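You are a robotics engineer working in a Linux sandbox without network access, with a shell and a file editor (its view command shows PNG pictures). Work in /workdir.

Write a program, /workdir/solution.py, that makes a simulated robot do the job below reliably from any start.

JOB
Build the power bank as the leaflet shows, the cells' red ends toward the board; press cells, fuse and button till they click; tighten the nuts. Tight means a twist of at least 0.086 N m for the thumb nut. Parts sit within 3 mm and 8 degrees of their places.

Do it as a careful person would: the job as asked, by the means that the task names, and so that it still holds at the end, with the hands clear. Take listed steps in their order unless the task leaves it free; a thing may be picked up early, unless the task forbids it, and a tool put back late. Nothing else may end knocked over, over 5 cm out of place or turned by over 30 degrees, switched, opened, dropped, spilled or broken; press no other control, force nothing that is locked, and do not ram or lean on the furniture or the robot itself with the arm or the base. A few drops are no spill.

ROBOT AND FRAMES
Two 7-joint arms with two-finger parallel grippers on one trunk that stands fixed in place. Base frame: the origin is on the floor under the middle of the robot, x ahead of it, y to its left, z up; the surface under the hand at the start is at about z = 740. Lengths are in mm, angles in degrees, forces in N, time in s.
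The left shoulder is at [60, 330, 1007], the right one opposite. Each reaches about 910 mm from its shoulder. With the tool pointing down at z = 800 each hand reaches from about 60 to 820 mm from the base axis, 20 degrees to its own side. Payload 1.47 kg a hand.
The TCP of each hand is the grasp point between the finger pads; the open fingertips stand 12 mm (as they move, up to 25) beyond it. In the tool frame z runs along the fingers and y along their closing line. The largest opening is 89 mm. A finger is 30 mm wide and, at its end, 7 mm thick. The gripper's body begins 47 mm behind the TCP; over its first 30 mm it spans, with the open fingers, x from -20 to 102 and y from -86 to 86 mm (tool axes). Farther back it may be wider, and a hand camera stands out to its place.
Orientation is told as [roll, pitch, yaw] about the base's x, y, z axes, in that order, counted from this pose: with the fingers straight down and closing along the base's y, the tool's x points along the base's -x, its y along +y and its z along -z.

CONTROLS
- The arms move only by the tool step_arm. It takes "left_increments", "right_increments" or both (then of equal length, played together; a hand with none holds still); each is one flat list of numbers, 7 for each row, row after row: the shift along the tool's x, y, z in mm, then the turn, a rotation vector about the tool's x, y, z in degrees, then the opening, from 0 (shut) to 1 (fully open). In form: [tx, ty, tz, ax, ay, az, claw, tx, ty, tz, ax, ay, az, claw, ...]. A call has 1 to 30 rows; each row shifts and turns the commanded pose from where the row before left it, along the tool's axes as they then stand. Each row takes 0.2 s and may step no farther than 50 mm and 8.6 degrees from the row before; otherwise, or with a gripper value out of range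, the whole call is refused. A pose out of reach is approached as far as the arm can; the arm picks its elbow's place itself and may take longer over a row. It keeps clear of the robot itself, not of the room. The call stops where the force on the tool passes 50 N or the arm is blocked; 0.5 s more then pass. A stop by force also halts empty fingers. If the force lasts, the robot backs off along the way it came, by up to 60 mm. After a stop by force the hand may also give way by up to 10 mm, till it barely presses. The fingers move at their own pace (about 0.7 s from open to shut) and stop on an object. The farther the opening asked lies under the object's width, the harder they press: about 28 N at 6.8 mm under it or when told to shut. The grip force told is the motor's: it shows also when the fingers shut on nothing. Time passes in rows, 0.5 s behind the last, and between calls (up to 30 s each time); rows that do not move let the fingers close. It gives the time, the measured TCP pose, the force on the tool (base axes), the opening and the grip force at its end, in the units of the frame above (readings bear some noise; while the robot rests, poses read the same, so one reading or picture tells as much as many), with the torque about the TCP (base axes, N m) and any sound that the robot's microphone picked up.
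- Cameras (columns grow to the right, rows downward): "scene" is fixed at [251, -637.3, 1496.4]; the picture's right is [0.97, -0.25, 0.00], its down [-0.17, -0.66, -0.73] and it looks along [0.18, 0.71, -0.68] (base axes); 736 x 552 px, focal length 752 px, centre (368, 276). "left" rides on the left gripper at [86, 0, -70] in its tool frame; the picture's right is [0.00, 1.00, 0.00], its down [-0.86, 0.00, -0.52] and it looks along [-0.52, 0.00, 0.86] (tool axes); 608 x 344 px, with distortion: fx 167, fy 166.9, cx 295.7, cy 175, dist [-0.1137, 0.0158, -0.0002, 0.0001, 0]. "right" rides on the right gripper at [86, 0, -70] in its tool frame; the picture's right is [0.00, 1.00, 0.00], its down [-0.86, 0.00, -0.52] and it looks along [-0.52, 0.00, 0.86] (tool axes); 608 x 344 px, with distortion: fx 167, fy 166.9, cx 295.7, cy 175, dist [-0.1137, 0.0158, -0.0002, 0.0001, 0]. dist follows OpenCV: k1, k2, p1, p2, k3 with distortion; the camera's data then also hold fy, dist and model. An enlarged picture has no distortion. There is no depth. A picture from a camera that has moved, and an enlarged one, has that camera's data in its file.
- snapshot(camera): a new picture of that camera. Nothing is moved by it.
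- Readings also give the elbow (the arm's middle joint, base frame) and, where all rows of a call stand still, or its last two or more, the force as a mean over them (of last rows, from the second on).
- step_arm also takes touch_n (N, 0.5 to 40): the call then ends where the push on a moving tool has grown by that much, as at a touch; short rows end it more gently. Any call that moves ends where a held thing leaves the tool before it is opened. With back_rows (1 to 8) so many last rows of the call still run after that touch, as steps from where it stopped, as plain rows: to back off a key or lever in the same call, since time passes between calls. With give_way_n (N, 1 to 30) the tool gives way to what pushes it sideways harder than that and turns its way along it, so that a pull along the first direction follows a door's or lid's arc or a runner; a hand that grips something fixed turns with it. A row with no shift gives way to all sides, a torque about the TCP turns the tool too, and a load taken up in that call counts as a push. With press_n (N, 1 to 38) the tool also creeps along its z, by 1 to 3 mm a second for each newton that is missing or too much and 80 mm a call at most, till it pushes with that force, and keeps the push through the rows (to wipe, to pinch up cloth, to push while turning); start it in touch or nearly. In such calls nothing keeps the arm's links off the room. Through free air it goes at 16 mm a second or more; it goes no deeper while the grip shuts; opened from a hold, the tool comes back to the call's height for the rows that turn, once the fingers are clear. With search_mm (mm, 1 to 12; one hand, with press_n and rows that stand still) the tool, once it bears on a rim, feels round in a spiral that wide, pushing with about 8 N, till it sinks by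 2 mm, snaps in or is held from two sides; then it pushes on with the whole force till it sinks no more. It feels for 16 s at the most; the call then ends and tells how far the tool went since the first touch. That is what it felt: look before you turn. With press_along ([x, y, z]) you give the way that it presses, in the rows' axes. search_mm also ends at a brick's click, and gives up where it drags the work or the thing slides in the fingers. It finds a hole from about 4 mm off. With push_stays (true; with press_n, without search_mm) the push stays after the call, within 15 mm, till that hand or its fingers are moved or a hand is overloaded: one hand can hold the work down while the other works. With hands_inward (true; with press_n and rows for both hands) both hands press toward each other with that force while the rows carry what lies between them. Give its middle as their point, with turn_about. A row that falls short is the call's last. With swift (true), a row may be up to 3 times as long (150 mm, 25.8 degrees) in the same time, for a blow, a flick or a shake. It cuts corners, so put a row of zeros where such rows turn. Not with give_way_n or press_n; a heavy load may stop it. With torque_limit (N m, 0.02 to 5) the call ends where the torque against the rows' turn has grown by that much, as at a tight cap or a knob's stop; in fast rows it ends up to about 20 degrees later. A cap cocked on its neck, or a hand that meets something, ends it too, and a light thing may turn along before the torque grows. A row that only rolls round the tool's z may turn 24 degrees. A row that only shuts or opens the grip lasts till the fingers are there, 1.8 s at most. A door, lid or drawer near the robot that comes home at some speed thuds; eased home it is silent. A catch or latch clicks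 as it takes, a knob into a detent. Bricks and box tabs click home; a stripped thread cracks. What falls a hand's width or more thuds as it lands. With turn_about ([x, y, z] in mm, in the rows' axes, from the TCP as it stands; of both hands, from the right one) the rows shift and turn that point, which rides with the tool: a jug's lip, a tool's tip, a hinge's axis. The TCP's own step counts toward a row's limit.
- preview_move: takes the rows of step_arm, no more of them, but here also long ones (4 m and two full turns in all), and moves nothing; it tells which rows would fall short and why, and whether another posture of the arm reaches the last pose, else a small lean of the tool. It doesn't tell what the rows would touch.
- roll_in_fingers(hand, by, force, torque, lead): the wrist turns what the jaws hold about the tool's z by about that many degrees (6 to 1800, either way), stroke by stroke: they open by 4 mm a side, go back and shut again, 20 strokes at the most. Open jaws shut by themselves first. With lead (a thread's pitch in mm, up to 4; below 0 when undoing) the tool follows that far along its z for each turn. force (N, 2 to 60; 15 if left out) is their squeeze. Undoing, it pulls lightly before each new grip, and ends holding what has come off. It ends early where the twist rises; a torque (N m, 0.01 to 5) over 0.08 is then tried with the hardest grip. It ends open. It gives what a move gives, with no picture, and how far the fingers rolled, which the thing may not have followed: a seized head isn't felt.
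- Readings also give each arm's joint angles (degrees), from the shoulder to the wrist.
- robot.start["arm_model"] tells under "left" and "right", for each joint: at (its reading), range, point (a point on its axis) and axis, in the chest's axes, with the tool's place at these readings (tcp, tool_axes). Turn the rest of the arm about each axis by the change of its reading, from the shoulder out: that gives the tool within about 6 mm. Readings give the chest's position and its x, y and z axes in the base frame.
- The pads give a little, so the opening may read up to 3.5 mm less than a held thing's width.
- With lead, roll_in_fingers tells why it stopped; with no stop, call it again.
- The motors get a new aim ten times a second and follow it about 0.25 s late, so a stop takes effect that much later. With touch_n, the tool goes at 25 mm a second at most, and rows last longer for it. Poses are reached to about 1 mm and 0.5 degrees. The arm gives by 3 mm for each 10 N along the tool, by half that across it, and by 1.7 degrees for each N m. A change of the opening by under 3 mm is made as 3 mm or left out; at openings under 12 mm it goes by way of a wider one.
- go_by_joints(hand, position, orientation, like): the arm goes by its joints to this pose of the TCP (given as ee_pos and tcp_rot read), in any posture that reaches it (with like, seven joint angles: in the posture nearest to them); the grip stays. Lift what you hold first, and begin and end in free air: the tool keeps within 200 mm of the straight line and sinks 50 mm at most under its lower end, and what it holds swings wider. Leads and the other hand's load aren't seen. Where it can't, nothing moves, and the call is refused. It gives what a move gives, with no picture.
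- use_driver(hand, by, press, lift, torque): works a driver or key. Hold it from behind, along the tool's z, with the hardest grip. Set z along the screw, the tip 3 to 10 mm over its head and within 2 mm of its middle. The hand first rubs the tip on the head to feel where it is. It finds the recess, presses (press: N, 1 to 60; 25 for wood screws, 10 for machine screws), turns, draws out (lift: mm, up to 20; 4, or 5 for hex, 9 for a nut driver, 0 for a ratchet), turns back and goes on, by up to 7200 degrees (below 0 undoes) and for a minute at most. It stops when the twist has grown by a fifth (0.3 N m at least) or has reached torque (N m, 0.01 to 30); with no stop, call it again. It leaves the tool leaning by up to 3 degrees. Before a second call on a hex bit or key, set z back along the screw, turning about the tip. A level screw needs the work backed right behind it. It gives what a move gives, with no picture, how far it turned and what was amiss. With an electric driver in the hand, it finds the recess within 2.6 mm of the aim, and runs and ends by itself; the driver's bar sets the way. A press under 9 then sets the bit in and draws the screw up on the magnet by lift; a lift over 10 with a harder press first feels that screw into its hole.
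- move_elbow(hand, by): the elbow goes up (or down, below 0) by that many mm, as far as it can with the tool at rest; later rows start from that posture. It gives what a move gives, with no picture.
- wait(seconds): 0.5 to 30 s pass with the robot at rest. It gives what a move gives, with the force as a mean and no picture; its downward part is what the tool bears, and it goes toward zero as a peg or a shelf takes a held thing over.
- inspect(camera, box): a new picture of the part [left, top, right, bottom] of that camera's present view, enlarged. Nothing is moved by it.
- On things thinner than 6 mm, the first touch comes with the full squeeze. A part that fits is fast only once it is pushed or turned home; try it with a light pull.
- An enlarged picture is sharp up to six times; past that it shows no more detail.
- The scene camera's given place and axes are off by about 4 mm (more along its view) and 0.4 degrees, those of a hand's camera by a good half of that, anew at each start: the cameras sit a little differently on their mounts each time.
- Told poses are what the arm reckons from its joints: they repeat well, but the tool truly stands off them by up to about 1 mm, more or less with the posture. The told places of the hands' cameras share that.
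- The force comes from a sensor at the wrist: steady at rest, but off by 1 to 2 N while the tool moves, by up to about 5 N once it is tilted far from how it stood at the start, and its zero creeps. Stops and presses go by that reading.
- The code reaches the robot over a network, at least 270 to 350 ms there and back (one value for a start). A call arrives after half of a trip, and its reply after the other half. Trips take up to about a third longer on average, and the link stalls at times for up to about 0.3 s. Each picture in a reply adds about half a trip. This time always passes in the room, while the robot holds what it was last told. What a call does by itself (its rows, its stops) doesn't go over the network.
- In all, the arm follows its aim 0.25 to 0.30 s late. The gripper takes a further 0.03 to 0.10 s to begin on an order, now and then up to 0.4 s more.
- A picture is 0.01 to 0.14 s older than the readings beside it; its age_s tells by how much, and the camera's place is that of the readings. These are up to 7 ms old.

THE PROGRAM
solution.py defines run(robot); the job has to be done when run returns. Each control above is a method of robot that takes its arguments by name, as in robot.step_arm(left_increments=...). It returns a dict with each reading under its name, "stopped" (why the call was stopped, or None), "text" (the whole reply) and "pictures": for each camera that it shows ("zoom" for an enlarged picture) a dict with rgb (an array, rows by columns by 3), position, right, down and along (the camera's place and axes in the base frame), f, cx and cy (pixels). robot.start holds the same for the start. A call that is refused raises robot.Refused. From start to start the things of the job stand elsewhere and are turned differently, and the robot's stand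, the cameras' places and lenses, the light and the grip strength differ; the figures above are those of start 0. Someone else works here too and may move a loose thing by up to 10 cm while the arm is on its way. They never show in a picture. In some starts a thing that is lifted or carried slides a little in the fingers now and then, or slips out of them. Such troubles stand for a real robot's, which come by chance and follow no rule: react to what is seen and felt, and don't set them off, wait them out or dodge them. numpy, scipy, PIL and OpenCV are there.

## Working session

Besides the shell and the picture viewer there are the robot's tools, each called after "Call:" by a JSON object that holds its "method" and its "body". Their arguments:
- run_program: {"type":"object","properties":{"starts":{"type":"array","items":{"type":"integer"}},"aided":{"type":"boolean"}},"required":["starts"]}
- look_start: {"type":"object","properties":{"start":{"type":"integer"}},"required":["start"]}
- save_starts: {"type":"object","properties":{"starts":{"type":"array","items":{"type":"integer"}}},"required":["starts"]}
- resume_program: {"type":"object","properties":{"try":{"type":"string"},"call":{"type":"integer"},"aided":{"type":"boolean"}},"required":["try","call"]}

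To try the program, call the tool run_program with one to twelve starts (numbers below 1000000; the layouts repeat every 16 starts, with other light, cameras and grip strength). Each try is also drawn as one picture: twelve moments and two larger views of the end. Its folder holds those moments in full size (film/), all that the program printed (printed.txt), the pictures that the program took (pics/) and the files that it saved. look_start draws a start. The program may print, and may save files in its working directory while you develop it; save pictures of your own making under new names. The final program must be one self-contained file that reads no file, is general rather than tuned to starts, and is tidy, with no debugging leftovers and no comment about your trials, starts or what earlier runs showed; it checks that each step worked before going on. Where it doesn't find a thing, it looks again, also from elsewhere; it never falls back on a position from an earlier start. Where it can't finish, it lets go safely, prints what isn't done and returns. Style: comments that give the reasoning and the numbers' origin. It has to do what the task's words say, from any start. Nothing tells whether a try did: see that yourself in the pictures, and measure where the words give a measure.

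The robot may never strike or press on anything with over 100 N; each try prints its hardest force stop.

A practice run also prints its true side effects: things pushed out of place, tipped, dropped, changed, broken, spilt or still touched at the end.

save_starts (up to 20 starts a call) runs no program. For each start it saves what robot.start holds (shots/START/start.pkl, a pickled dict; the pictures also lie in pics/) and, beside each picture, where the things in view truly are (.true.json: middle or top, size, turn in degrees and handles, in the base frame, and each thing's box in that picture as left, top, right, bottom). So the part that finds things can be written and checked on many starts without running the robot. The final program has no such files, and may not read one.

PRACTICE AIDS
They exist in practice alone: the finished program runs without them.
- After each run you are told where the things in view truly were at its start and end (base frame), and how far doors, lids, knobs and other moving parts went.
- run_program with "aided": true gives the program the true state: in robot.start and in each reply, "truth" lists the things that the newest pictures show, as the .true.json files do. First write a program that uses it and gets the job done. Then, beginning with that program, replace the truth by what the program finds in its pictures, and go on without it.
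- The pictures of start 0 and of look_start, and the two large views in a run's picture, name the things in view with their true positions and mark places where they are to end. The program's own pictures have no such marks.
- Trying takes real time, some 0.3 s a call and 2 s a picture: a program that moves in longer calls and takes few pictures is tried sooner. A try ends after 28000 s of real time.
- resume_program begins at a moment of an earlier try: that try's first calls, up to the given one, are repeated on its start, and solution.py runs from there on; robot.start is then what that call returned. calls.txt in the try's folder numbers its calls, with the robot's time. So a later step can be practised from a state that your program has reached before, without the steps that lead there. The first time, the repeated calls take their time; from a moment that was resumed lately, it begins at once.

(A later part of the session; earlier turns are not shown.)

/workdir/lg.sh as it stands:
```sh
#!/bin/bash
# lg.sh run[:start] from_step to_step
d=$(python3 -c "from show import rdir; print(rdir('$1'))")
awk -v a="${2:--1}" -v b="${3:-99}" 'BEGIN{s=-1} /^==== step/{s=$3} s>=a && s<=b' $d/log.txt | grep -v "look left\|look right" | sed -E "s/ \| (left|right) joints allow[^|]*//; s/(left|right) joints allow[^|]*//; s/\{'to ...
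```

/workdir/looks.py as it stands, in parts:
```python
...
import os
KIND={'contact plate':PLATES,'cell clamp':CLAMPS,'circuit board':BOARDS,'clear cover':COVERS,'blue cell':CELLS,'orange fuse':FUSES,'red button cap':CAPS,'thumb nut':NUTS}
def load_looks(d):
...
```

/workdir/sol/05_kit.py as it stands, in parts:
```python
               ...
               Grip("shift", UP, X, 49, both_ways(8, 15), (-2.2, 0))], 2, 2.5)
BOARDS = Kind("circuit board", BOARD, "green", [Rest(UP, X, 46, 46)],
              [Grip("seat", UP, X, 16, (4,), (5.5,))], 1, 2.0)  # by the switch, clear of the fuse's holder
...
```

```bash
cd /workdir; for s in 33 39 32 36 37 34 28 29; do echo "== $s"; W=400 ./lg.sh 30:$s 1 1 | awk '/lowered/{p=1} p' | grep -v "@ pic\|TRUTH.*case" | sed -E "s/'press_along': \[[^]]*\]//; s/'name': //; s/'middle': //; s/'turn[a-z_]*': //; s/J3.*J7 [-0-9]*//; s/circuit board/B/; s/orange fuse/F/" | head -24 | cut -c1-150; done 2>&1 | head -220
```

```text
== 33
  @ lowered 5.36 [ 1.34 -0.17 -5.36] 
VARIANT 0 0
  TRUTH touch {'B' 'centre': [559.0 -169.0 766.0] 'yaw': -91.0 'tilt': 11 'foot_top_z': [750.0 782.0]}
  TRUTH touch {'F' 'centre': [576.0 -170.0 771.0] 'yaw': -90.0 'tilt': 1 'foot_top_z': [762.0 780.0]}
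  EXPECT [ 575.28 -169.57  773.66]
#94 t233.2 r 5  [569.8 -173.6 802.1] [-4.3 -8.9 -179.5] F [0.3 -0.3 2.9] w 18.9  
  TRUTH leant {'B' 'centre': [559.0 -170.0 766.0] 'yaw': -91.0 'tilt': 12 'foot_top_z': [750.0 782.0]}
  TRUTH leant {'F' 'centre': [577.0 -171.0 771.0] 'yaw': -91.0 'tilt': 9 'foot_top_z': [761.0 781.0]}
  EXPECT [ 576.87 -171.19  773.17]
#96 t234.9 r 2 {'press_n': 14 } [570.2 -173.1 799.4] [-4.3 -8.7 -179.6] F [-0.9 -1.2 10.1] w 18.9  
  TRUTH F14 {'B' 'centre': [560.0 -170.0 766.0] 'yaw': -91.0 'tilt': 12 'foot_top_z': [750.0 782.0]}
  TRUTH F14 {'F' 'centre': [577.0 -171.0 768.0] 'yaw': -91.0 'tilt': 9 'foot_top_z': [759.0 778.0]}
  EXPECT [ 577.38 -170.7   770.49]
#98 t236.6 r 2 {'press_n': 22 } [569.3 -173.0 795.2] [-4.4 -8.3 -179.6] F [1.2 -0.9 13.0] w 18.9  | heard: snap
  TRUTH F22 {'B' 'centre': [560.0 -170.0 766.0] 'yaw': -91.0 'tilt': 12 'foot_top_z': [750.0 782.0]}
  TRUTH F22 {'F' 'centre': [577.0 -171.0 765.0] 'yaw': -91.0 'tilt': 10 'foot_top_z': [755.0 774.0]}
  EXPECT [ 576.68 -170.55  766.35]
#100 t238.3 r 2 {'press_n': 2 } [568.9 -173.2 795.5] [-4.4 -8.7 -179.5] F [2.4 0.4 4.1] w 18.9  
#101 t240.1 r 1  [569.0 -173.3 795.7] [-4.4 -8.7 -179.6] F [-0.1 0.2 0.3] w 24.0  
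#102 t241.3 r 2  [567.3 -173.0 824.8] [-4.1 -8.8 -179.6] F [0.3 0.0 0.5] w 24.0  
#103 t242.8 r 3  [574.1 -169.0 838.4] [0.0 -0.1 -179.6] F [-0.2 -0.1 -0.1] w 88.8  
  @ sight [ 557.53 -169.93  754.33   -0.1    -0.05  -90.12] 0.71 [0.1  0.02 0.13] [d022]
  @ check [-0.2  -0.16  0.41  0.04 -0.08  0.17] 0.92 0.68 [d023]
== 39
  @ lowered 5.87 [ 0.68  0.01 -5.87] 
VARIANT 1 1
  TRUTH touch {'B' 'centre': [560.0 -70.0 766.0] 'yaw': -91.0 'tilt': 12 'foot_top_z': [750.0 782.0]}
  TRUTH touch {'F' 'centre': [576.0 -71.0 771.0] 'yaw': -91.0 'tilt': 1 'foot_top_z': [763.0 780.0]}
  EXPECT [576.22 -71.06 775.31]
#109 t253.3 l 5  [571.2 -74.6 801.1] [-4.6 -9.1 -179.8] F [0.0 -0.9 2.9] w 18.7  
  TRUTH leant {'B' 'centre': [560.0 -70.0 766.0] 'yaw': -91.0 'tilt': 12 'foot_top_z': [750.0 782.0]}
  TRUTH leant {'F' 'centre': [578.0 -72.0 771.0] 'yaw': -91.0 'tilt': 9 'foot_top_z': [761.0 781.0]}
  EXPECT [578.32 -72.69 774.91]
#111 t255.2 l 2 {'press_n': 14  'give_way_n': 1.5} [570.5 -74.3 798.9] [-4.3 -8.7 -179.8] F [0.2 -1.0 8.4] w 18.7  
  TRUTH F14 {'B' 'centre': [560.0 -70.0 766.0] 'yaw': -91.0 'tilt': 12 'foot_top_z': [750.0 782.0]}
  TRUTH F14 {'F' 'centre': [577.0 -72.0 769.0] 'yaw': -91.0 'tilt': 9 'foot_top_z': [759.0 779.0]}
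  EXPECT [577.8  -72.51 772.75]
#113 t257.1 l 2 {'press_n': 22  'give_way_n': 1.5} [569.8 -73.9 795.4] [-3.9 -8.4 -179.9] F [0.6 -0.3 13.7] w 18.7  | heard: snap
  TRUTH F22 {'B' 'centre': [560.0 -70.0 766.0] 'yaw': -91.0 'tilt': 12 'foot_top_z': [750.0 781.0]}
  TRUTH F22 {'F' 'centre': [577.0 -72.0 766.0] 'yaw': -91.0 'tilt': 9 'foot_top_z': [756.0 775.0]}
  EXPECT [577.24 -72.3  769.28]
#115 t259.0 l 2 {'press_n': 2 } [569.6 -73.8 795.6] [-4.3 -8.9 -179.8] F [1.6 -0.9 4.8] w 18.7  
#116 t260.8 l 1  [569.8 -72.7 795.9] [-4.3 -8.9 -179.7] F [-0.3 2.4 1.7] w 23.8  
#117 t262.1 l 2  [568.3 -73.4 822.9] [-4.6 -9.2 -179.8] F [0.4 -0.3 0.2] w 24.2  
#118 t263.6 l 3  [576.1 -70.1 840.4] [0.2 0.5 -179.8] F [0.4 0.0 0.5] w 88.9  
  @ sight [558.13 -70.68 755.45   0.01   0.02 -90.1 ] 0.77 [0.09 0.02 0.12] [d019]
  @ check [ 0.08 -0.78  0.37  0.03 -0.06 -0.13] 0.91 0.75 [d020]
== 32
  @ lowered 6.29 [-0.62 -0.27 -6.29] 
VARIANT 2 2
  TRUTH touch {'B' 'centre': [409.0 -19.0 764.0] 'yaw': -90.0 'tilt': 0 'foot_top_z': [754.0 774.0]}
  TRUTH touch {'F' 'centre': [425.0 -18.0 773.0] 'yaw': -90.0 'tilt': 0 'foot_top_z': [764.0 782.0]}
  EXPECT [424.8  -18.56 775.33]
#83 t190.5 r 4  [416.8 -19.7 799.5] [-0.1 0.2 179.9] F [-1.8 0.6 2.2] w 18.7  
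  TRUTH leant {'B' 'centre': [411.0 -20.0 766.0] 'yaw': -91.0 'tilt': 13 'foot_top_z': [750.0 783.0]}
  TRUTH leant {'F' 'centre': [428.0 -20.0 772.0] 'yaw': -90.0 'tilt': 1 'foot_top_z': [763.0 781.0]}
  EXPECT [427.65 -20.06 774.81]
#85 t192.3 r 2 {'press_n': 14 } [417.2 -19.8 796.8] [0.1 0.1 179.9] F [-3.3 -1.7 10.4] w 18.7  
  TRUTH F14 {'B' 'centre': [411.0 -20.0 766.0] 'yaw': -91.0 'tilt': 14 'foot_top_z': [750.0 783.0]}
  TRUTH F14 {'F' 'centre': [428.0 -20.0 770.0] 'yaw': -90.0 'tilt': 1 'foot_top_z': [761.0 778.0]}
  EXPECT [428.01 -20.24 772.09]
#87 t194.2 r 2 {'press_n': 22 } [418.0 -19.8 791.5] [-0.1 0.4 179.8] F [-1.9 -1.6 12.2] w 18.7  | heard: snap
  TRUTH F22 {'B' 'centre': [411.0 -19.0 766.0] 'yaw': -91.0 'tilt': 12 'foot_top_z': [750.0 782.0]}
  TRUTH F22 {'F' 'centre': [428.0 -20.0 765.0] 'yaw': -90.0 'tilt': 9 'foot_top_z': [756.0 774.0]}
  EXPECT [428.94 -20.18 766.85]
#89 t196.0 r 2 {'press_n': 2 } [417.6 -20.6 792.1] [0.0 0.2 179.8] F [1.0 0.7 2.6] w 18.7  
#90 t197.3 r 1  [416.9 -20.1 791.6] [0.0 0.2 179.9] F [0.7 2.4 1.5] w 23.5  
#91 t198.7 r 2  [416.4 -20.8 823.1] [0.0 0.2 179.8] F [0.3 0.1 -0.1] w 24.0  
#92 t199.9 r 2  [424.1 -19.9 839.6] [0.1 0.1 179.9] F [0.4 0.0 -0.3] w 88.8  
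  @ sight [407.18 -19.18 755.15  -0.08  -0.04 -89.65] 0.73 [0.09 0.02 0.12] [d019]
  @ check [-0.75 -0.45  0.26 -0.03 -0.23 -1.57] 0.89 0.72 [d020]
== 36
  @ lowered 6.24 [ 0.74  0.6  -6.24] 
VARIANT 3 3
  TRUTH touch {'B' 'centre': [410.0 -120.0 766.0] 'yaw': -91.0 'tilt': 11 'foot_top_z': [750.0 781.0]}
  TRUTH touch {'F' 'centre': [426.0 -121.0 771.0] 'yaw': -90.0 'tilt': 1 'foot_top_z': [763.0 780.0]}
  EXPECT [ 427.36 -121.87  775.89]
#89 t218.4 l 2 {'press_n': 14  'give_way_n': 1.5} [415.3 -121.7 798.3] [0.2 0.6 179.5] F [-0.9 1.5 11.3] w 18.8  
  TRUTH F14 {'B' 'centre': [410.0 -120.0 766.0] 'yaw': -91.0 'tilt': 13 'foot_top_z': [750.0 782.0]}
  TRUTH F14 {'F' 'centre': [427.0 -122.0 770.0] 'yaw': -90.0 'tilt': 1 'foot_top_z': [761.0 779.0]}
  EXPECT [ 427.14 -121.85  774.23]
#91 t220.2 l 2 {'press_n': 22  'give_way_n': 1.5} [415.7 -122.1 796.6] [0.4 1.0 179.5] F [-1.6 1.5 18.4] w 18.8  
  TRUTH F22 {'B' 'centre': [411.0 -121.0 766.0] 'yaw': -91.0 'tilt': 12 'foot_top_z': [750.0 782.0]}
  TRUTH F22 {'F' 'centre': [427.0 -122.0 768.0] 'yaw': -90.0 'tilt': 0 'foot_top_z': [759.0 777.0]}
  EXPECT [ 427.71 -122.33  772.61]
#93 t222.0 l 2 {'press_n': 30  'give_way_n': 1.5} [416.3 -122.2 792.2] [0.8 1.4 179.4] F [1.0 -0.9 20.4] w 19.1  | heard: snap
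  TRUTH F30 {'B' 'centre': [410.0 -121.0 765.0] 'yaw': -91.0 'tilt': 11 'foot_top_z': [750.0 781.0]}
  TRUTH F30 {'F' 'centre': [427.0 -122.0 765.0] 'yaw': -91.0 'tilt': 6 'foot_top_z': [755.0 774.0]}
  EXPECT [ 428.48 -122.62  768.3 ]
#95 t223.9 l 2 {'press_n': 2 } [415.0 -120.4 792.7] [0.5 0.8 179.5] F [3.0 -2.9 5.6] w 19.1  
#96 t225.6 l 1  [414.9 -120.4 792.8] [0.5 0.8 179.5] F [0.1 -0.4 -0.1] w 25.1  
#97 t226.9 l 2  [412.8 -117.3 818.4] [0.0 0.2 179.5] F [0.1 -0.4 -0.4] w 25.1  
#98 t228.0 l 1  [412.6 -117.5 825.1] [0.0 0.2 179.5] F [0.2 -0.5 -0.2] w 25.1  
#99 t229.3 l 2  [424.8 -121.3 839.8] [0.2 -0.2 179.5] F [0.0 -0.5 0.1] w 88.8  
  @ sight [ 408.08 -119.01  755.45    0.01    0.06  -90.58] 0.72 [0.09 0.02 0.12] [d019]
  @ check [ 0.02 -0.41  0.1  -0.01  0.26 -0.22] 0.9 0.71 [d020]
== 37
  @ lowered 6.54 [ 0.93  0.67 -6.54] 
VARIANT 4 0
  TRUTH touch {'B' 'centre': [410.0 -20.0 766.0] 'yaw': -90.0 'tilt': 12 'foot_top_z': [750.0 782.0]}
  TRUTH touch {'F' 'centre': [427.0 -20.0 772.0] 'yaw': -89.0 'tilt': 1 'foot_top_z': [763.0 781.0]}
  EXPECT [427.74 -18.9  775.65]
#85 t212.3 l 5  [423.0 -21.5 802.0] [-4.4 -9.4 -179.7] F [-2.5 0.1 2.8] w 18.7  
  TRUTH leant {'B' 'centre': [410.0 -20.0 766.0] 'yaw': -90.0 'tilt': 12 'foot_top_z': [750.0 782.0]}
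  TRUTH leant {'F' 'centre': [428.0 -20.0 771.0] 'yaw': -90.0 'tilt': 9 'foot_top_z': [762.0 781.0]}
  EXPECT [429.56 -20.11 775.1 ]
#87 t214.2 l 2 {'press_n': 14 } [422.3 -21.9 799.6] [-4.2 -9.1 -179.7] F [-3.0 0.8 9.8] w 18.7  
  TRUTH F14 {'B' 'centre': [410.0 -20.0 766.0] 'yaw': -91.0 'tilt': 12 'foot_top_z': [750.0 782.0]}
  TRUTH F14 {'F' 'centre': [428.0 -21.0 769.0] 'yaw': -90.0 'tilt': 9 'foot_top_z': [759.0 779.0]}
  EXPECT [429.   -20.59 772.73]
#89 t216.2 l 2 {'press_n': 22 } [421.7 -22.1 795.7] [-3.8 -8.9 -179.8] F [-3.0 0.9 15.4] w 18.7  | heard: snap
  TRUTH F22 {'B' 'centre': [410.0 -20.0 766.0] 'yaw': -91.0 'tilt': 12 'foot_top_z': [750.0 782.0]}
  TRUTH F22 {'F' 'centre': [427.0 -21.0 765.0] 'yaw': -90.0 'tilt': 9 'foot_top_z': [756.0 775.0]}
  EXPECT [428.49 -20.98 768.85]
#91 t218.0 l 2 {'press_n': 2 } [421.7 -22.0 795.9] [-4.2 -9.3 -179.5] F [-2.3 -0.5 4.8] w 18.7  
#92 t219.8 l 1  [421.8 -21.0 796.1] [-4.2 -9.4 -179.4] F [-0.6 2.2 1.1] w 23.7  
#93 t221.1 l 2  [421.8 -20.2 824.1] [-4.2 -9.3 -179.5] F [-0.2 0.3 0.2] w 23.9  
#94 t222.7 l 3  [425.8 -18.2 839.8] [0.0 -0.1 -179.5] F [-0.2 -0.1 0.0] w 88.9  
  @ sight [409.77 -18.45 755.36   0.15   0.19 -90.16] 0.76 [0.1  0.02 0.12] [d019]
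  @ check [ 0.15 -0.58  0.13  0.02 -0.02 -0.34] 0.93 0.72 [d020]
== 34
  @ lowered 4.65 [ 1.07 -0.54 -4.65] 
VARIANT 6 2
  TRUTH touch {'B' 'centre': [509.0 -70.0 766.0] 'yaw': -91.0 'tilt': 11 'foot_top_z': [750.0 781.0]}
  TRUTH touch {'F' 'centre': [526.0 -71.0 771.0] 'yaw': -90.0 'tilt': 0 'foot_top_z': [763.0 780.0]}
  EXPECT [525.98 -70.03 773.89]
#98 t231.5 r 4  [515.9 -71.4 799.8] [0.0 -0.5 -180.0] F [-0.4 0.1 2.7] w 18.8  
  TRUTH leant {'B' 'centre': [510.0 -71.0 766.0] 'yaw': -91.0 'tilt': 12 'foot_top_z': [750.0 782.0]}
  TRUTH leant {'F' 'centre': [527.0 -72.0 771.0] 'yaw': -90.0 'tilt': 0 'foot_top_z': [762.0 780.0]}
  EXPECT [526.9  -71.02 773.91]
#100 t233.3 r 2 {'press_n': 14 } [516.7 -71.4 797.6] [-0.1 -0.2 -179.9] F [-2.9 -1.0 10.4] w 18.8  
  TRUTH F14 {'B' 'centre': [511.0 -71.0 766.0] 'yaw': -91.0 'tilt': 12 'foot_top_z': [750.0 782.0]}
  TRUTH F14 {'F' 'centre': [527.0 -71.0 769.0] 'yaw': -90.0 'tilt': 0 'foot_top_z': [761.0 778.0]}
  EXPECT [527.84 -70.95 771.77]
#102 t235.1 r 2 {'press_n': 22 } [517.4 -71.1 792.9] [-0.1 0.1 180.0] F [-2.0 -0.5 12.9] w 18.8  | heard: snap
  TRUTH F22 {'B' 'centre': [511.0 -71.0 766.0] 'yaw': -90.0 'tilt': 12 'foot_top_z': [750.0 781.0]}
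  TRUTH F22 {'F' 'centre': [528.0 -71.0 765.0] 'yaw': -90.0 'tilt': 7 'foot_top_z': [756.0 774.0]}
  EXPECT [528.67 -70.67 767.13]
#104 t236.9 r 2 {'press_n': 2 } [516.6 -71.7 793.1] [-0.2 -0.2 -179.9] F [1.9 0.9 2.1] w 18.8  
#105 t238.6 r 1  [515.8 -72.8 790.9] [-0.1 -0.3 -180.0] F [-0.5 -0.2 -0.5] w 24.0  
#106 t239.9 r 2  [515.9 -72.1 825.6] [-0.2 -0.2 -179.9] F [0.6 0.2 -0.1] w 24.0  
#107 t241.2 r 2  [524.9 -70.0 839.5] [0.0 0.1 -179.9] F [0.7 0.4 -0.2] w 88.8  
  @ sight [508.88 -70.34 755.23   0.14  -0.07 -90.17] 0.71 [0.09 0.02 0.12] [d022]
  @ check [-0.63 -0.65  0.42  0.   -0.23 -1.91] 0.89 0.74 [d023]
== 28
  @ lowered 5.92 [ 1.12  0.19 -5.92] 
VARIANT 9 1
  TRUTH touch {'B' 'centre': [409.0 -69.0 764.0] 'yaw': -90.0 'tilt': 4 'foot_top_z': [753.0 776.0]}
  TRUTH touch {'F' 'centre': [427.0 -68.0 773.0] 'yaw': -90.0 'tilt': 1 'foot_top_z': [764.0 781.0]}
  EXPECT [427.02 -69.11 774.74]
#113 t262.5 r 5  [421.9 -71.4 800.3] [-4.4 -8.5 -179.5] F [-1.3 0.0 1.7] w 18.6  
  TRUTH leant {'B' 'centre': [409.0 -69.0 765.0] 'yaw': -90.0 'tilt': 9 'foot_top_z': [751.0 780.0]}
  TRUTH leant {'F' 'centre': [429.0 -69.0 772.0] 'yaw': -90.0 'tilt': 11 'foot_top_z': [762.0 782.0]}
  EXPECT [429.01 -70.11 773.98]
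#115 t264.6 r 2 {'press_n': 14  'give_way_n': 1.5} [422.0 -71.3 799.7] [-4.5 -8.0 -179.7] F [-4.4 -3.9 15.0] w 18.6  
  TRUTH F14 {'B' 'centre': [410.0 -69.0 766.0] 'yaw': -90.0 'tilt': 12 'foot_top_z': [750.0 782.0]}
  TRUTH F14 {'F' 'centre': [429.0 -69.0 771.0] 'yaw': -90.0 'tilt': 10 'foot_top_z': [762.0 781.0]}
  EXPECT [429.34 -69.99 773.44]
#117 t266.5 r 2 {'press_n': 22  'give_way_n': 1.5} [421.6 -71.6 799.5] [-4.9 -7.3 -179.6] F [0.6 -1.3 17.6] w 18.6  
  TRUTH F22 {'B' 'centre': [410.0 -69.0 766.0] 'yaw': -90.0 'tilt': 12 'foot_top_z': [750.0 782.0]}
  TRUTH F22 {'F' 'centre': [429.0 -69.0 771.0] 'yaw': -90.0 'tilt': 10 'foot_top_z': [761.0 781.0]}
  EXPECT [429.26 -70.1  773.34]
#119 t268.6 r 2 {'press_n': 30  'give_way_n': 1.5} [421.2 -72.1 797.3] [-5.0 -6.8 -179.8] F [0.8 -4.1 26.2] w 19.4  
  TRUTH F30 {'B' 'centre': [410.0 -69.0 766.0] 'yaw': -90.0 'tilt': 12 'foot_top_z': [750.0 782.0]}
  TRUTH F30 {'F' 'centre': [429.0 -69.0 771.0] 'yaw': -91.0 'tilt': 13 'foot_top_z': [760.0 781.0]}
  EXPECT [429.09 -70.58 771.21]
#121 t270.5 r 2 {'press_n': 36  'give_way_n': 1.5} [417.0 -72.3 788.4] [-4.6 -7.2 -179.5] F [4.4 -0.4 17.7] w 18.6  
  TRUTH F36 {'B' 'centre': [409.0 -71.0 766.0] 'yaw': -91.0 'tilt': 12 'foot_top_z': [750.0 782.0]}
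  TRUTH F36 {'F' 'centre': [427.0 -71.0 772.0] 'yaw': -90.0 'tilt': 11 'foot_top_z': [762.0 782.0]}
== 29
  @ lowered 7.0 [ 0.64 -0.14 -7.  ] 
VARIANT 10 2
  TRUTH touch {'B' 'centre': [557.0 -118.0 764.0] 'yaw': -90.0 'tilt': 0 'foot_top_z': [754.0 774.0]}
  TRUTH touch {'F' 'centre': [573.0 -118.0 773.0] 'yaw': -90.0 'tilt': 0 'foot_top_z': [764.0 782.0]}
  EXPECT [ 574.79 -118.56  775.95]
#129 t291.5 r 4  [566.2 -119.4 801.3] [0.0 0.1 179.9] F [0.1 0.2 1.3] w 18.8  
  TRUTH leant {'B' 'centre': [559.0 -120.0 766.0] 'yaw': -91.0 'tilt': 10 'foot_top_z': [751.0 780.0]}
  TRUTH leant {'F' 'centre': [576.0 -119.0 772.0] 'yaw': -90.0 'tilt': 0 'foot_top_z': [764.0 781.0]}
  EXPECT [ 577.04 -120.16  775.57]
#131 t293.2 r 2 {'press_n': 14 } [567.8 -119.8 800.6] [-0.4 0.1 179.8] F [-2.5 -1.1 11.7] w 18.8  
  TRUTH F14 {'B' 'centre': [560.0 -120.0 766.0] 'yaw': -91.0 'tilt': 12 'foot_top_z': [750.0 782.0]}
  TRUTH F14 {'F' 'centre': [577.0 -119.0 772.0] 'yaw': -90.0 'tilt': 3 'foot_top_z': [763.0 781.0]}
  EXPECT [ 578.64 -120.4   774.86]
#133 t295.0 r 2 {'press_n': 22 } [568.2 -120.0 800.1] [-0.6 0.5 179.9] F [-4.1 -1.3 20.2] w 18.8  
  TRUTH F22 {'B' 'centre': [560.0 -120.0 766.0] 'yaw': -91.0 'tilt': 12 'foot_top_z': [750.0 781.0]}
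  TRUTH F22 {'F' 'centre': [577.0 -120.0 772.0] 'yaw': -90.0 'tilt': 4 'foot_top_z': [763.0 781.0]}
  EXPECT [ 579.22 -120.49  774.44]
#135 t296.7 r 2 {'press_n': 30 } [567.9 -120.8 793.9] [0.1 0.5 179.8] F [-3.2 -1.2 20.0] w 18.8  
  TRUTH F30 {'B' 'centre': [560.0 -120.0 766.0] 'yaw': -91.0 'tilt': 12 'foot_top_z': [750.0 782.0]}
  TRUTH F30 {'F' 'centre': [577.0 -121.0 770.0] 'yaw': -90.0 'tilt': 6 'foot_top_z': [761.0 779.0]}
  EXPECT [ 578.91 -121.63  768.24]
#137 t298.5 r 2 {'press_n': 36 } [568.3 -120.7 793.6] [0.5 0.8 179.8] F [-7.9 -1.2 35.0] w 18.8  
  TRUTH F36 {'B' 'centre': [561.0 -120.0 766.0] 'yaw': -90.0 'tilt': 12 'foot_top_z': [750.0 782.0]}
  TRUTH F36 {'F' 'centre': [578.0 -121.0 770.0] 'yaw': -90.0 'tilt': 6 'foot_top_z': [760.0 779.0]}
```

```bash
cd /workdir; for s in 38 42; do echo "== $s"; W=190 ./lg.sh 30:$s 1 1 | head -42; done; for s in 34 28; do echo "== $s"; W=190 ./lg.sh 30:$s 1 1 | grep -B12 "SETBACK" | head -14; done
```

```text
== 38
==== step 1 fuse call 78 t173.1 cpu 35
#79 t177.7 r 7  [675.2 -115.3 854.6] [0.0 -0.2 -134.8] F [0.7 0.4 0.2] w 88.9 J3 5 J7 -24 
#81 t179.9 r 4  [635.9 -32.3 855.2] [0.0 -0.2 -134.8] F [0.3 0.8 0.2] w 88.9 J3 6 J7 -15 
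  @ spot fuse [736.6  -53.35 741.29  26.28 112.69 112.68] 0.49 [d008]
  @ spot fuse [736.6  -53.35 741.29  26.28 112.69 112.68] 0.49 [d009]
  @ plan right shift 6.16 28.0 [734.03 -54.4  767.26] -116.09 [d010]
#83 t184.0 r 5  [727.7 -57.1 825.1] [4.1 4.9 -116.2] F [0.4 0.5 0.4] w 28.4 J3 8 J7 -38 
  @ measure [736.1  -53.13 742.02  25.97 112.98 112.91] [736.08 -53.09 742.03  25.85 113.07 112.99] 0.83 0.75 [d011]
  @ plan right shift 5.62 28.0 [733.54 -54.13 767.23] -115.55 [d012]
#85 t186.9 r 1  [728.3 -56.6 821.8] [4.4 4.5 -115.5] F [0.1 0.4 0.1] w 28.4 J3 8 J7 -39 
#86 t190.8 r 15 T3 [734.0 -54.1 767.1] [4.2 4.9 -115.5] F [0.2 0.2 0.4] w 28.4 J3 8 J7 -39 
#87 t192.3 r 1  [734.5 -54.0 768.6] [4.2 4.9 -115.5] F [0.1 0.3 3.2] w 0.0 J3 8 J7 -39 
#88 t193.8 r 1  [734.1 -54.3 767.8] [4.3 4.9 -115.5] F [-0.3 0.4 3.0] w 27.9 J3 8 J7 -39 
  @ SETBACK the fingers did not close on it as they should 
#89 t195.2 r 3  [733.4 -53.8 823.9] [4.1 4.7 -115.5] F [0.0 0.5 0.3] w 27.9 J3 8 J7 -39 
#90 t197.3 r 5  [676.1 -114.4 855.2] [-0.1 0.0 -135.2] F [0.4 0.4 0.1] w 88.9 J3 6 J7 -23 
#92 t199.7 r 4  [636.8 -32.6 854.5] [-0.1 -0.1 -135.1] F [0.3 0.7 0.4] w 88.9 J3 7 J7 -15 
  @ spot fuse [746.72 -57.12 741.9   25.62 113.14 113.12] 0.6 [d013]
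  @ spot fuse [746.72 -57.12 741.9   25.62 113.14 113.12] 0.6 [d014]
  @ plan right shift 6.81 28.0 [740.9  -64.53 767.5 ] -115.31 [d015]
#94 t203.6 r 5  [734.5 -67.2 825.4] [4.9 4.8 -115.3] F [0.3 0.5 0.5] w 28.4 J3 9 J7 -39 
  @ measure [746.89 -56.97 741.41  25.21 113.46 113.41] [746.91 -56.93 741.43  25.2  113.48 113.41] 0.79 0.74 [d016]
  @ plan right shift 7.17 28.0 [741.12 -64.37 767.52] -114.81 [d017]
#96 t206.2 r 1  [735.2 -67.2 822.1] [5.0 4.9 -114.9] F [0.4 0.8 0.3] w 28.4 J3 9 J7 -40 
#97 t210.1 r 15 T3 [741.2 -64.7 767.8] [4.8 5.3 -114.9] F [-0.2 0.7 0.7] w 28.4 J3 9 J7 -40 
#98 t211.6 r 1  [741.4 -64.5 768.2] [4.8 5.4 -114.9] F [0.1 0.4 1.8] w 0.0 J3 9 J7 -40 
#99 t213.0 r 1  [741.3 -64.5 767.3] [4.8 5.4 -114.9] F [0.0 0.6 1.1] w 27.9 J3 9 J7 -40 
  @ SETBACK the fingers did not close on it as they should 
#100 t214.6 r 3  [741.5 -64.3 825.5] [4.8 5.4 -114.9] F [0.5 0.4 0.5] w 27.9 J3 9 J7 -40 
#101 t216.6 r 5  [685.8 -118.0 855.5] [-0.1 -0.1 -134.9] F [0.2 0.7 0.8] w 88.9 J3 6 J7 -24 
#103 t218.9 r 4  [647.3 -36.3 855.3] [-0.1 -0.1 -134.8] F [0.4 0.0 0.2] w 88.9 J3 7 J7 -16 
  @ spot fuse [755.93 -60.63 741.7   23.53 114.52 114.5 ] 0.66 [d018]
  @ spot fuse [755.93 -60.63 741.7   23.53 114.52 114.5 ] 0.66 [d019]
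  @ plan right shift 8.34 26.4 [750.94 -65.   768.18] -23.58 [d020]
#105 t225.3 r 17  [742.0 -68.0 825.6] [6.1 -6.9 -23.6] F [0.5 1.0 0.7] w 26.4 J3 24 J7 -125 
  @ measure [755.9  -60.4  741.76  23.36 114.63 114.57] [755.88 -60.34 741.77  23.25 114.7  114.64] 0.78 0.65 [d021]
  @ plan right shift 8.29 26.4 [750.91 -64.71 768.18] -23.3 [d022]
#107 t228.0 r 1  [742.3 -68.0 821.3] [6.5 -6.3 -23.1] F [0.2 0.4 0.8] w 26.4 J3 25 J7 -126 
#108 t231.9 r 15 T3 [751.1 -64.9 768.0] [6.5 -6.3 -23.2] F [0.2 0.6 1.0] w 26.4 J3 23 J7 -127 
#109 t233.4 r 1  [750.9 -65.0 768.9] [6.1 -6.6 -23.2] F [-0.4 0.4 3.1] w 5.3 J3 23 J7 -126 
#110 t234.6 r 1  [750.8 -65.1 767.6] [6.1 -6.6 -23.2] F [0.3 0.4 1.0] w 26.8 J3 23 J7 -126 
  @ SETBACK the fingers did not close on it as they should 
== 42
==== step 1 fuse call 57 t137.4 cpu 28
#58 t144.4 l 19  [298.0 499.8 999.2] [0.2 -0.2 -144.9] F [0.0 -0.5 -0.1] w 88.8 J3 -20 J7 13 
#59 t148.4 r 15  [616.3 -203.4 855.1] [0.2 -0.1 -165.0] F [0.2 -0.5 -0.3] w 88.8 J3 1 J7 -2 
#61 t150.6 r 4  [699.4 -181.3 855.7] [0.0 0.3 -165.0] F [0.0 -0.3 -0.3] w 88.8 J3 1 J7 -2 
  @ spot fuse [ 701.21 -183.07  742.82   79.12  -50.98  -50.99] 0.33 [d008]
  @ spot fuse [ 701.21 -183.07  742.82   79.12  -50.98  -50.99] 0.33 [d009]
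#63 t155.8 r 13  [399.3 -201.0 1039.7] [0.0 0.0 -89.6] F [0.2 -0.4 -0.3] w 88.8 J3 7 J7 -72 
#64 t160.1 l 17  [399.6 199.0 1039.4] [0.0 -0.2 89.7] F [0.0 -0.6 0.1] w 88.8 J3 -13 J7 -64 
#73 t170.1 l 17  [299.4 500.1 999.0] [0.4 0.1 -144.9] F [0.1 -0.4 -0.3] w 88.8 J3 -20 J7 12 
#74 t173.6 r 13  [614.2 -182.3 855.0] [-0.1 0.1 179.8] F [-0.4 -0.3 0.1] w 88.8 J3 6 J7 17 
#76 t175.8 r 4  [644.2 -268.2 854.8] [-0.2 0.2 179.9] F [0.0 -0.5 -0.6] w 88.8 J3 4 J7 7 
  @ spot fuse [ 700.23 -182.53  742.69   78.66  -52.06  -52.04] 0.3 [d010]
  @ spot fuse [ 700.23 -182.53  742.69   78.66  -52.06  -52.04] 0.3 [d011]
  @ spot fuse [ 700.22 -182.53  742.68   78.68  -52.05  -52.02] 0.3 [d012]
  @ spot fuse [ 700.22 -182.53  742.68   78.68  -52.05  -52.02] 0.3 [d013]
#78 t182.2 r 13  [590.1 -199.3 1040.1] [-0.1 0.0 -89.9] F [-0.3 -0.2 0.0] w 88.8 J3 18 J7 -73 
#79 t186.5 l 17  [589.5 199.8 1038.3] [-0.1 -0.2 89.8] F [0.3 -0.7 -0.5] w 88.8 J3 -12 J7 -78 
#88 t196.5 l 17  [298.8 500.2 1000.5] [0.2 0.0 -145.0] F [-0.1 -0.5 0.2] w 88.8 J3 -21 J7 13 
#89 t199.7 r 11  [624.8 -225.5 854.6] [0.1 0.0 -150.0] F [0.4 -0.5 -0.4] w 88.8 J3 8 J7 -16 
#91 t201.9 r 4  [609.1 -136.2 855.2] [0.1 0.0 -149.9] F [-0.1 -0.6 -0.2] w 88.8 J3 10 J7 -7 
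  @ spot fuse [ 701.2  -182.61  742.33   79.38  -50.44  -50.44] 0.51 [d014]
  @ spot fuse [ 701.2  -182.61  742.33   79.38  -50.44  -50.44] 0.51 [d015]
  @ plan right shift 4.64 32.32 [ 702.43 -180.85  765.81] -34.87 [d016]
#93 t208.1 r 16  [702.6 -181.1 825.0] [-0.2 0.1 -34.9] F [0.1 -0.3 0.0] w 32.4 J3 27 J7 -120 
  @ measure [ 701.15 -182.73  742.83   79.26  -50.75  -50.72] [ 701.17 -182.77  742.84   79.25  -50.77  -50.73] 0.75 0.69 [d017]
  @ plan right shift 4.63 32.32 [ 702.4  -181.01  766.32] -35.27 [d018]
#95 t211.0 r 1  [702.7 -180.8 820.3] [-0.2 0.0 -35.5] F [0.2 -0.5 -0.1] w 32.4 J3 27 J7 -120 
#96 t214.9 r 15 T3 [703.0 -181.2 766.3] [0.3 0.2 -35.0] F [-0.2 -0.2 0.0] w 32.4 J3 26 J7 -120 
#97 t216.4 r 1  [704.0 -180.7 769.3] [0.4 0.0 -35.1] F [-0.2 -0.4 4.4] w 0.0 J3 26 J7 -120 
#98 t218.2 r 1  [703.9 -180.7 769.7] [0.5 0.0 -35.1] F [-0.2 -0.1 1.1] w 32.0 J3 26 J7 -120 
  @ SETBACK the fingers did not close on it as they should 
#99 t219.7 r 3  [702.6 -180.7 820.6] [0.4 0.0 -35.1] F [0.0 -0.5 -0.4] w 32.0 J3 27 J7 -120 
#100 t223.8 r 16  [627.1 -225.8 856.1] [0.1 -0.2 -150.0] F [0.0 -0.1 0.0] w 88.8 J3 9 J7 -16 
#102 t226.0 r 4  [610.1 -136.1 855.2] [0.1 -0.3 -149.9] F [0.2 -0.8 -0.3] w 88.8 J3 10 J7 -7 
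  @ spot fuse [ 714.2  -172.11  742.51   87.77  -23.39  -23.38] 0.52 [d019]
  @ spot fuse [ 714.2  -172.11  742.51   87.77  -23.39  -23.38] 0.52 [d020]
  @ plan right shift 5.15 26.4 [ 710.3  -166.34  765.89] -29.84 [d021]
#104 t232.2 r 17  [710.1 -166.9 825.3] [0.4 -0.5 -29.9] F [0.0 0.2 -0.1] w 26.4 J3 28 J7 -124 
  @ measure [ 713.69 -172.43  743.41   87.59  -24.31  -24.24] [ 713.68 -172.43  743.42   87.58  -24.34  -24.26] 0.77 0.68 [d022]
  @ plan right shift 4.98 26.4 [ 710.17 -166.58  766.85] -31.01 [d023]
#106 t235.0 r 1  [710.6 -167.2 820.8] [-0.2 -0.1 -31.1] F [-0.1 -0.1 -0.5] w 26.4 J3 28 J7 -123 
#107 t238.9 r 15 T3 [709.9 -166.6 766.2] [-0.2 -0.1 -31.1] F [0.1 -0.5 -0.2] w 26.4 J3 26 J7 -122 
== 34
#58 t146.5 l 9  [282.5 -51.2 854.7] [-0.1 -0.1 120.1] F [-0.1 0.2 -0.6] w 88.8 J3 31 J7 2 
#60 t148.7 l 4  [326.8 -126.5 855.5] [-0.1 -0.1 120.2] F [-0.2 0.2 -0.2] w 88.8 J3 28 J7 9 
  @ spot fuse [ 323.51 -126.52  741.45   90.     -0.29   -0.28] 0.46 [d008]
  @ spot fuse [ 323.51 -126.52  741.45   90.     -0.29   -0.28] 0.46 [d009]
  @ plan left turn 0.59 28.0 [ 323.61 -110.52  764.89] -90.36 
#62 t155.7 l 20  [323.3 -111.1 824.5] [0.0 -0.2 -90.4] F [-0.1 0.0 0.0] w 27.6 J3 6 J7 151 
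  @ measure [ 323.64 -126.73  741.87   89.89    0.07    0.08] [ 323.65 -126.74  741.87   89.88    0.1     0.11] 0.77 0.67 [d010]
  @ plan left turn 0.6 28.0 [ 323.6  -110.69  765.28] -89.86 
#64 t158.3 l 1  [323.8 -110.5 820.1] [0.0 -0.1 -89.9] F [-0.1 -0.2 -0.4] w 27.6 J3 6 J7 151 
#65 t162.2 l 15 T3 [323.4 -110.7 765.5] [0.0 -0.1 -89.9] F [0.0 0.2 -0.4] w 27.6 J3 5 J7 152 
#66 t163.9 l 1  [323.5 -110.8 765.6] [0.0 -0.1 -89.9] F [-0.1 -0.1 -0.5] w 0.0 J3 5 J7 152 
#67 t165.2 l 1  [323.5 -110.9 765.6] [0.0 -0.1 -89.9] F [-0.2 0.0 -0.4] w 28.0 J3 5 J7 152 
  @ SETBACK the fingers did not close on it as they should 
== 28
#56 t143.2 l 9  [407.4 -149.4 855.1] [0.1 -0.2 120.0] F [0.2 0.1 0.0] w 88.9 J3 29 J7 6 
#58 t145.6 l 4  [450.2 -224.3 854.5] [-0.2 -0.1 120.1] F [0.2 0.0 0.2] w 88.9 J3 26 J7 5 
  @ spot fuse [ 449.17 -224.94  743.17   57.22  -85.39  -85.4 ] 0.48 [d008]
  @ spot fuse [ 449.17 -224.94  743.17   57.22  -85.39  -85.4 ] 0.48 [d009]
  @ plan left shift 4.44 32.32 [ 450.48 -226.64  766.65] 37.65 [d010]
#60 t151.8 l 12  [450.8 -226.4 824.8] [-0.1 0.0 37.6] F [0.5 0.0 0.1] w 32.3 J3 37 J7 -73 
  @ measure [ 448.96 -224.64  742.76   56.9   -85.79  -85.81] [ 448.94 -224.63  742.77   56.92  -85.78  -85.8 ] 0.82 0.69 [d011]
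  @ plan left shift 4.44 32.32 [ 450.23 -226.36  766.25] 37.1 [d012]
#62 t154.7 l 1  [450.3 -226.9 820.4] [-0.1 0.0 37.1] F [0.3 -0.1 0.0] w 32.3 J3 37 J7 -73 
#63 t158.6 l 15 T3 [450.4 -226.1 765.9] [-0.2 0.0 37.1] F [0.3 -0.1 0.2] w 32.3 J3 35 J7 -72 
#64 t160.2 l 1  [449.4 -227.3 765.9] [-0.2 0.1 37.0] F [0.1 -2.6 0.3] w 1.1 J3 35 J7 -72 
#65 t161.8 l 1  [450.3 -226.5 765.9] [0.2 -0.2 37.0] F [0.3 -0.1 0.1] w 31.9 J3 35 J7 -73 
  @ SETBACK the fingers did not close on it as they should 
--
```

```bash
cd /workdir; W=170 ./lg.sh 30:34 1 1 | grep -A8 "SETBACK" | grep "spot"; echo == 33; W=170 ./lg.sh 30:33 3 3 | grep -v "^#.*[rl] [0-9]*  \[" | head -30; echo == 39;  W=170 ./lg.sh 30:39 3 3 | grep  "@" | grep -v "spot.*[02468]\]$" | head -60; echo == 32; W=250 ./lg.sh 30:32 3 5 | grep -B6 "no room" | head -20
```

```text
  @ spot fuse [ 386.77 -100.56  742.1    90.01   -0.38   -0.38] 0.55 [d011]
  @ spot fuse [ 386.77 -100.56  742.1    90.01   -0.38   -0.38] 0.55 [d012]
== 33
==== step 3 thumb nut call 122 t280.0 cpu 50
  @ collar 0.09 0.9 
  @ spot thumb nut [ 459.52 -189.11  744.61  179.95    3.73   -0.02] 0.65 [d030]
  @ spot thumb nut [ 459.52 -189.11  744.61  179.95    3.73   -0.02] 0.65 [d031]
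  @ plan right turn 0.01 24.8 [ 472.41 -185.08  765.83] -162.62 
  @ collar 0.29 1.8 
  @ measure [ 459.06 -189.48  745.5   179.92    4.53   -0.2 ] [ 459.05 -189.49  745.52  179.92    4.53   -0.23] 0.55 0.96 [d032]
  @ plan right turn 0.01 24.8 [ 471.95 -185.34  766.71] -162.12 
#130 t297.9 r 14 T3 [471.7 -185.2 766.8] [0.0 -0.1 -161.8] F [-0.3 0.2 -0.4] w 24.8 J3 21 J7 10 
  @ SETBACK the fingers did not close on it as they should 
  @ collar 0.18 1.8 
  @ spot thumb nut [ 482.41 -125.82  744.99 -179.99    1.21    0.03] 0.77 [d033]
  @ spot thumb nut [ 482.41 -125.82  744.99 -179.99    1.21    0.03] 0.77 [d034]
  @ plan right turn 0.02 24.8 [ 495.92 -126.    766.21] 179.23 
  @ collar 0.3 1.8 
  @ measure [ 482.54 -126.11  748.72  178.75   -0.3     1.13] [ 482.55 -126.07  748.73  178.75   -0.25    1.13] 0.32 0.9 [d035]
  @ plan right turn 0.02 24.8 [ 495.78 -125.64  770.11] 179.85 
#141 t316.4 r 14 T3 [496.1 -126.0 770.0] [1.3 0.8 179.9] F [0.0 0.0 -0.6] w 24.3 J3 23 J7 39 
  @ offered [-0.56  0.1   2.55 -1.19  0.42 -0.  ] 0.69 [d036]
  @ offered [d037]
#150 t333.4 l 7 T3 [482.4 20.9 878.3] [44.4 0.7 179.0] F [0.8 -1.4 0.2] w 22.7 J3 -27 J7 -31 
  @ set down [ 410.   -170.    747.    -70.21  -68.68  -70.21] 
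#156 t348.5 l 21 T3 [410.4 -170.7 775.7] [0.1 0.1 178.8] F [0.5 -0.1 -0.1] w 9.2 J3 -28 J7 39 | stopped in row 20 (left hand): TOUCH
  @ collar 0.26 0.9 
  @ spot thumb nut [ 410.5  -170.05  746.23   68.71  -69.65   68.7 ] 0.68 [d038]
  @ spot thumb nut [ 410.5  -170.05  746.23   68.71  -69.65   68.7 ] 0.68 [d039]
  @ plan left turn 0.6 24.8 [ 410.7  -155.25  766.95] -90.78 
  @ measure [ 410.83 -170.01  746.14   68.65  -69.83   68.51] [ 410.84 -170.01  746.14   68.68  -69.82   68.53] 0.78 0.88 [d040]
  @ plan left turn 0.6 24.8 [ 411.08 -155.25  766.9 ] -90.94 
#166 t369.1 l 14 T3 [411.5 -155.2 767.3] [0.0 0.1 -90.6] F [0.2 0.0 -0.2] w 24.8 J3 -43 J7 120 
== 39
  @ collar 0.04 1.8 
  @ spot thumb nut [459.95 -76.14 745.43 179.99  -0.91  -0.02] 0.72 [d027]
  @ plan left turn 0.09 24.8 [463.31 -89.21 766.65] 104.42 
  @ collar 0.27 0.9 
  @ measure [ 460.04  -75.97  747.15 -179.87    4.05    0.02] [ 460.06  -75.94  747.15 -179.86    3.99    0.03] 0.56 0.97 [d029]
  @ plan left turn 0.09 24.8 [462.98 -89.16 768.35] 102.46 
  @ offered [-1.64  0.29 -0.76 -0.01 -1.41  0.06] 0.45 [d030]
  @ offered [d031]
  @ set down [ 450.   -130.    747.     69.26  -69.3    69.26] 
  @ collar 0.45 0 
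  @ spot thumb nut [ 450.99 -129.34  744.71 -179.99    1.18    0.02] 0.33 [d033]
  @ collar 0.2 0 
  @ spot thumb nut [ 389.93 -132.13  744.66   -0.01    0.02    1.77] 0.72 [d035]
  @ plan right seat 0.98 21.4 [ 389.94 -132.13  769.88] 151.77 
  @ collar 0.33 0.9 
  @ measure [ 390.34 -131.71  745.9  -179.95    0.3     0.07] [ 389.93 -131.44  745.91 -179.95    0.29    0.09] 0.58 0.97 [d036]
  @ plan right turn 0.04 24.8 [ 401.67 -124.74  767.12] -150.19 
  @ collar 0.29 0.9 
  @ measure [ 389.6  -132.17  745.66   -0.04    0.11    2.49] [ 390.58 -131.54  745.65   -0.05    0.12    2.48] 0.83 0.96 [d037]
  @ plan right seat 0.16 24.8 [ 390.63 -131.52  768.37] 152.48 
  @ collar 0.3 1.8 
  @ measure [ 390.13 -131.88  746.72 -179.97   -1.95    0.07] [ 390.14 -131.85  746.72 -179.97   -1.95    0.07] 0.58 0.98 [d038]
  @ plan right turn 0.04 24.8 [ 401.7  -124.85  767.93] -148.76 
  @ offered [-0.33  0.33 -2.33 -0.65  0.41 -0.  ] 0.66 [d039]
  @ offered [d040]
  @ set down [ 450.   -130.    748.    -69.56  -69.1   -69.56] 
  @ collar 0.36 0 
  @ spot thumb nut [ 451.13 -130.79  762.2    69.32  -69.26   69.32] 0.73 [d041]
  @ plan left turn 0.56 24.8 [ 451.12 -115.99  782.93] -89.95 
  @ measure [ 451.03 -130.77  762.03   68.88  -69.54   68.88] [ 451.03 -130.75  762.05   68.84  -69.57   68.83] 0.78 0.91 [d043]
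  @ plan left turn 0.56 24.8 [ 451.19 -115.96  782.77] -90.61 
  @ offered [ 0.72  0.65 -0.79  0.41  0.74 -0.18] 0.69 [d044]
  @ offered [d045]
  @ set down [ 450.   -130.    744.6    -0.      0.     90.12] 
  @ collar 0.26 0 
  @ spot thumb nut [ 451.14 -128.71  744.59    0.      0.01   -0.42] 0.23 [d047]
  @ collar 0.06 1.8 
  @ spot thumb nut [ 449.53 -129.89  760.46   -0.01    0.     -0.19] 0.76 [d049]
  @ plan right seat 0.03 24.8 [ 449.53 -129.89  783.19] -150.19 
  @ collar 0.3 0 
  @ measure [ 449.6  -129.92  759.52  179.93    4.62   -0.06] [ 448.67 -130.44  759.55  179.92    4.62   -0.08] 0.62 0.93 [d050]
  @ plan right turn 0.01 24.8 [ 460.02 -123.09  780.76] -147.06 
  @ offered [-0.56  1.39 -2.51 -1.99  9.79  0.34] 0.39 [d051]
  @ offered [d052]
  @ set down [ 450.   -130.    748.    -70.81  -68.29  -70.81] 
  @ collar 0.35 1.8 
  @ spot thumb nut [ 452.09 -131.98  747.74  -68.69  -69.65  -68.7 ] 0.74 [d053]
  @ plan left shift 4.53 24.8 [ 451.98 -123.98  768.46] 90.79 [d055]
  @ measure [ 452.2  -132.09  747.33  -69.23  -69.54  -69.01] [ 452.21 -132.1   747.33  -69.3   -69.52  -69.05] 0.79 0.94 [d056]
  @ plan left shift 4.53 24.8 [ 452.18 -124.03  768.02] 90.18 [d057]
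  @ set down [ 450.   -130.    748.    -69.35  -69.24  -69.35] 
  @ collar 0.38 0.9 
  @ spot thumb nut [ 450.52 -129.71  747.42  -68.69  -69.65  -68.7 ] 0.71 [d059]
  @ plan left shift 4.53 24.8 [ 450.41 -121.72  768.14] 90.79 [d060]
  @ measure [ 450.45 -129.68  747.57  -69.37  -69.43  -69.17] [ 450.45 -129.68  747.57  -69.44  -69.41  -69.21] 0.77 0.94 [d061]
  @ plan left shift 4.53 24.8 [ 450.45 -121.61  768.27] 89.98 [d062]
  @ set down [ 450.   -130.    748.    -69.61  -69.07  -69.61] 
  @ collar 0.34 0 
  @ spot thumb nut [ 450.41 -130.18  747.61  -69.01  -69.42  -69.05] 0.66 [d063]
  @ plan left shift 4.53 24.8 [ 450.36 -122.19  768.33] 90.33 [d065]
== 32
  @ sight [427.43 160.42 739.7    0.08   0.08 -90.2 ] 0.77 [0.08 0.13 0.1 ] [d047]
#198 t455.0 l 1  [426.2 160.6 836.5] [0.0 0.1 -90.2] F [0.1 -0.5 -0.4] w 15.1 J3 40 J7 115 
#199 t458.0 l 16 T3 [426.4 160.4 816.6] [0.0 0.1 -90.2] F [0.4 -0.6 0.1] w 15.1 J3 40 J7 118 | stopped in row 11 (left hand): TOUCH
  @ lowered 6.81 [-0.13 -0.57 -6.81] 
#200 t473.0 l 2 {'press_n': 6 'press_along': [0.04977145420862425 -0.10824014920844172 0.9928780753160517] 'search_mm': 2} [426.4 158.7 813.3] [-0.1 0.1 -90.7] F [0.7 -0.9 0.1] w 14.9 J3 38 J7 118 | the left tool went since the first touch: [-0.1 -1.
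#201 t479.8 l 30 {'press_n': 4 'press_along': [-2.168404344971009e-19 0.0 0.9999999999989999]} [426.7 158.6 812.6] [-0.1 -0.2 29.1] F [-0.5 -0.1 3.5] w 14.9 J3 50 J7 -120 
#202 t510.5 l roll_in_fingers {'by': 300 'lead': 0.7 'torque': 0.12} [427.3 159.6 812.1] [0.1 -0.3 -72.9] F [0.2 -0.4 -0.6] w 16.1 J3 96 J7 -176 fingers rolled: 79.0 | strokes: 6 | stopped: the arm has no room for the strokes
  @ SETBACK did not start: the arm has no room for the strokes 
```

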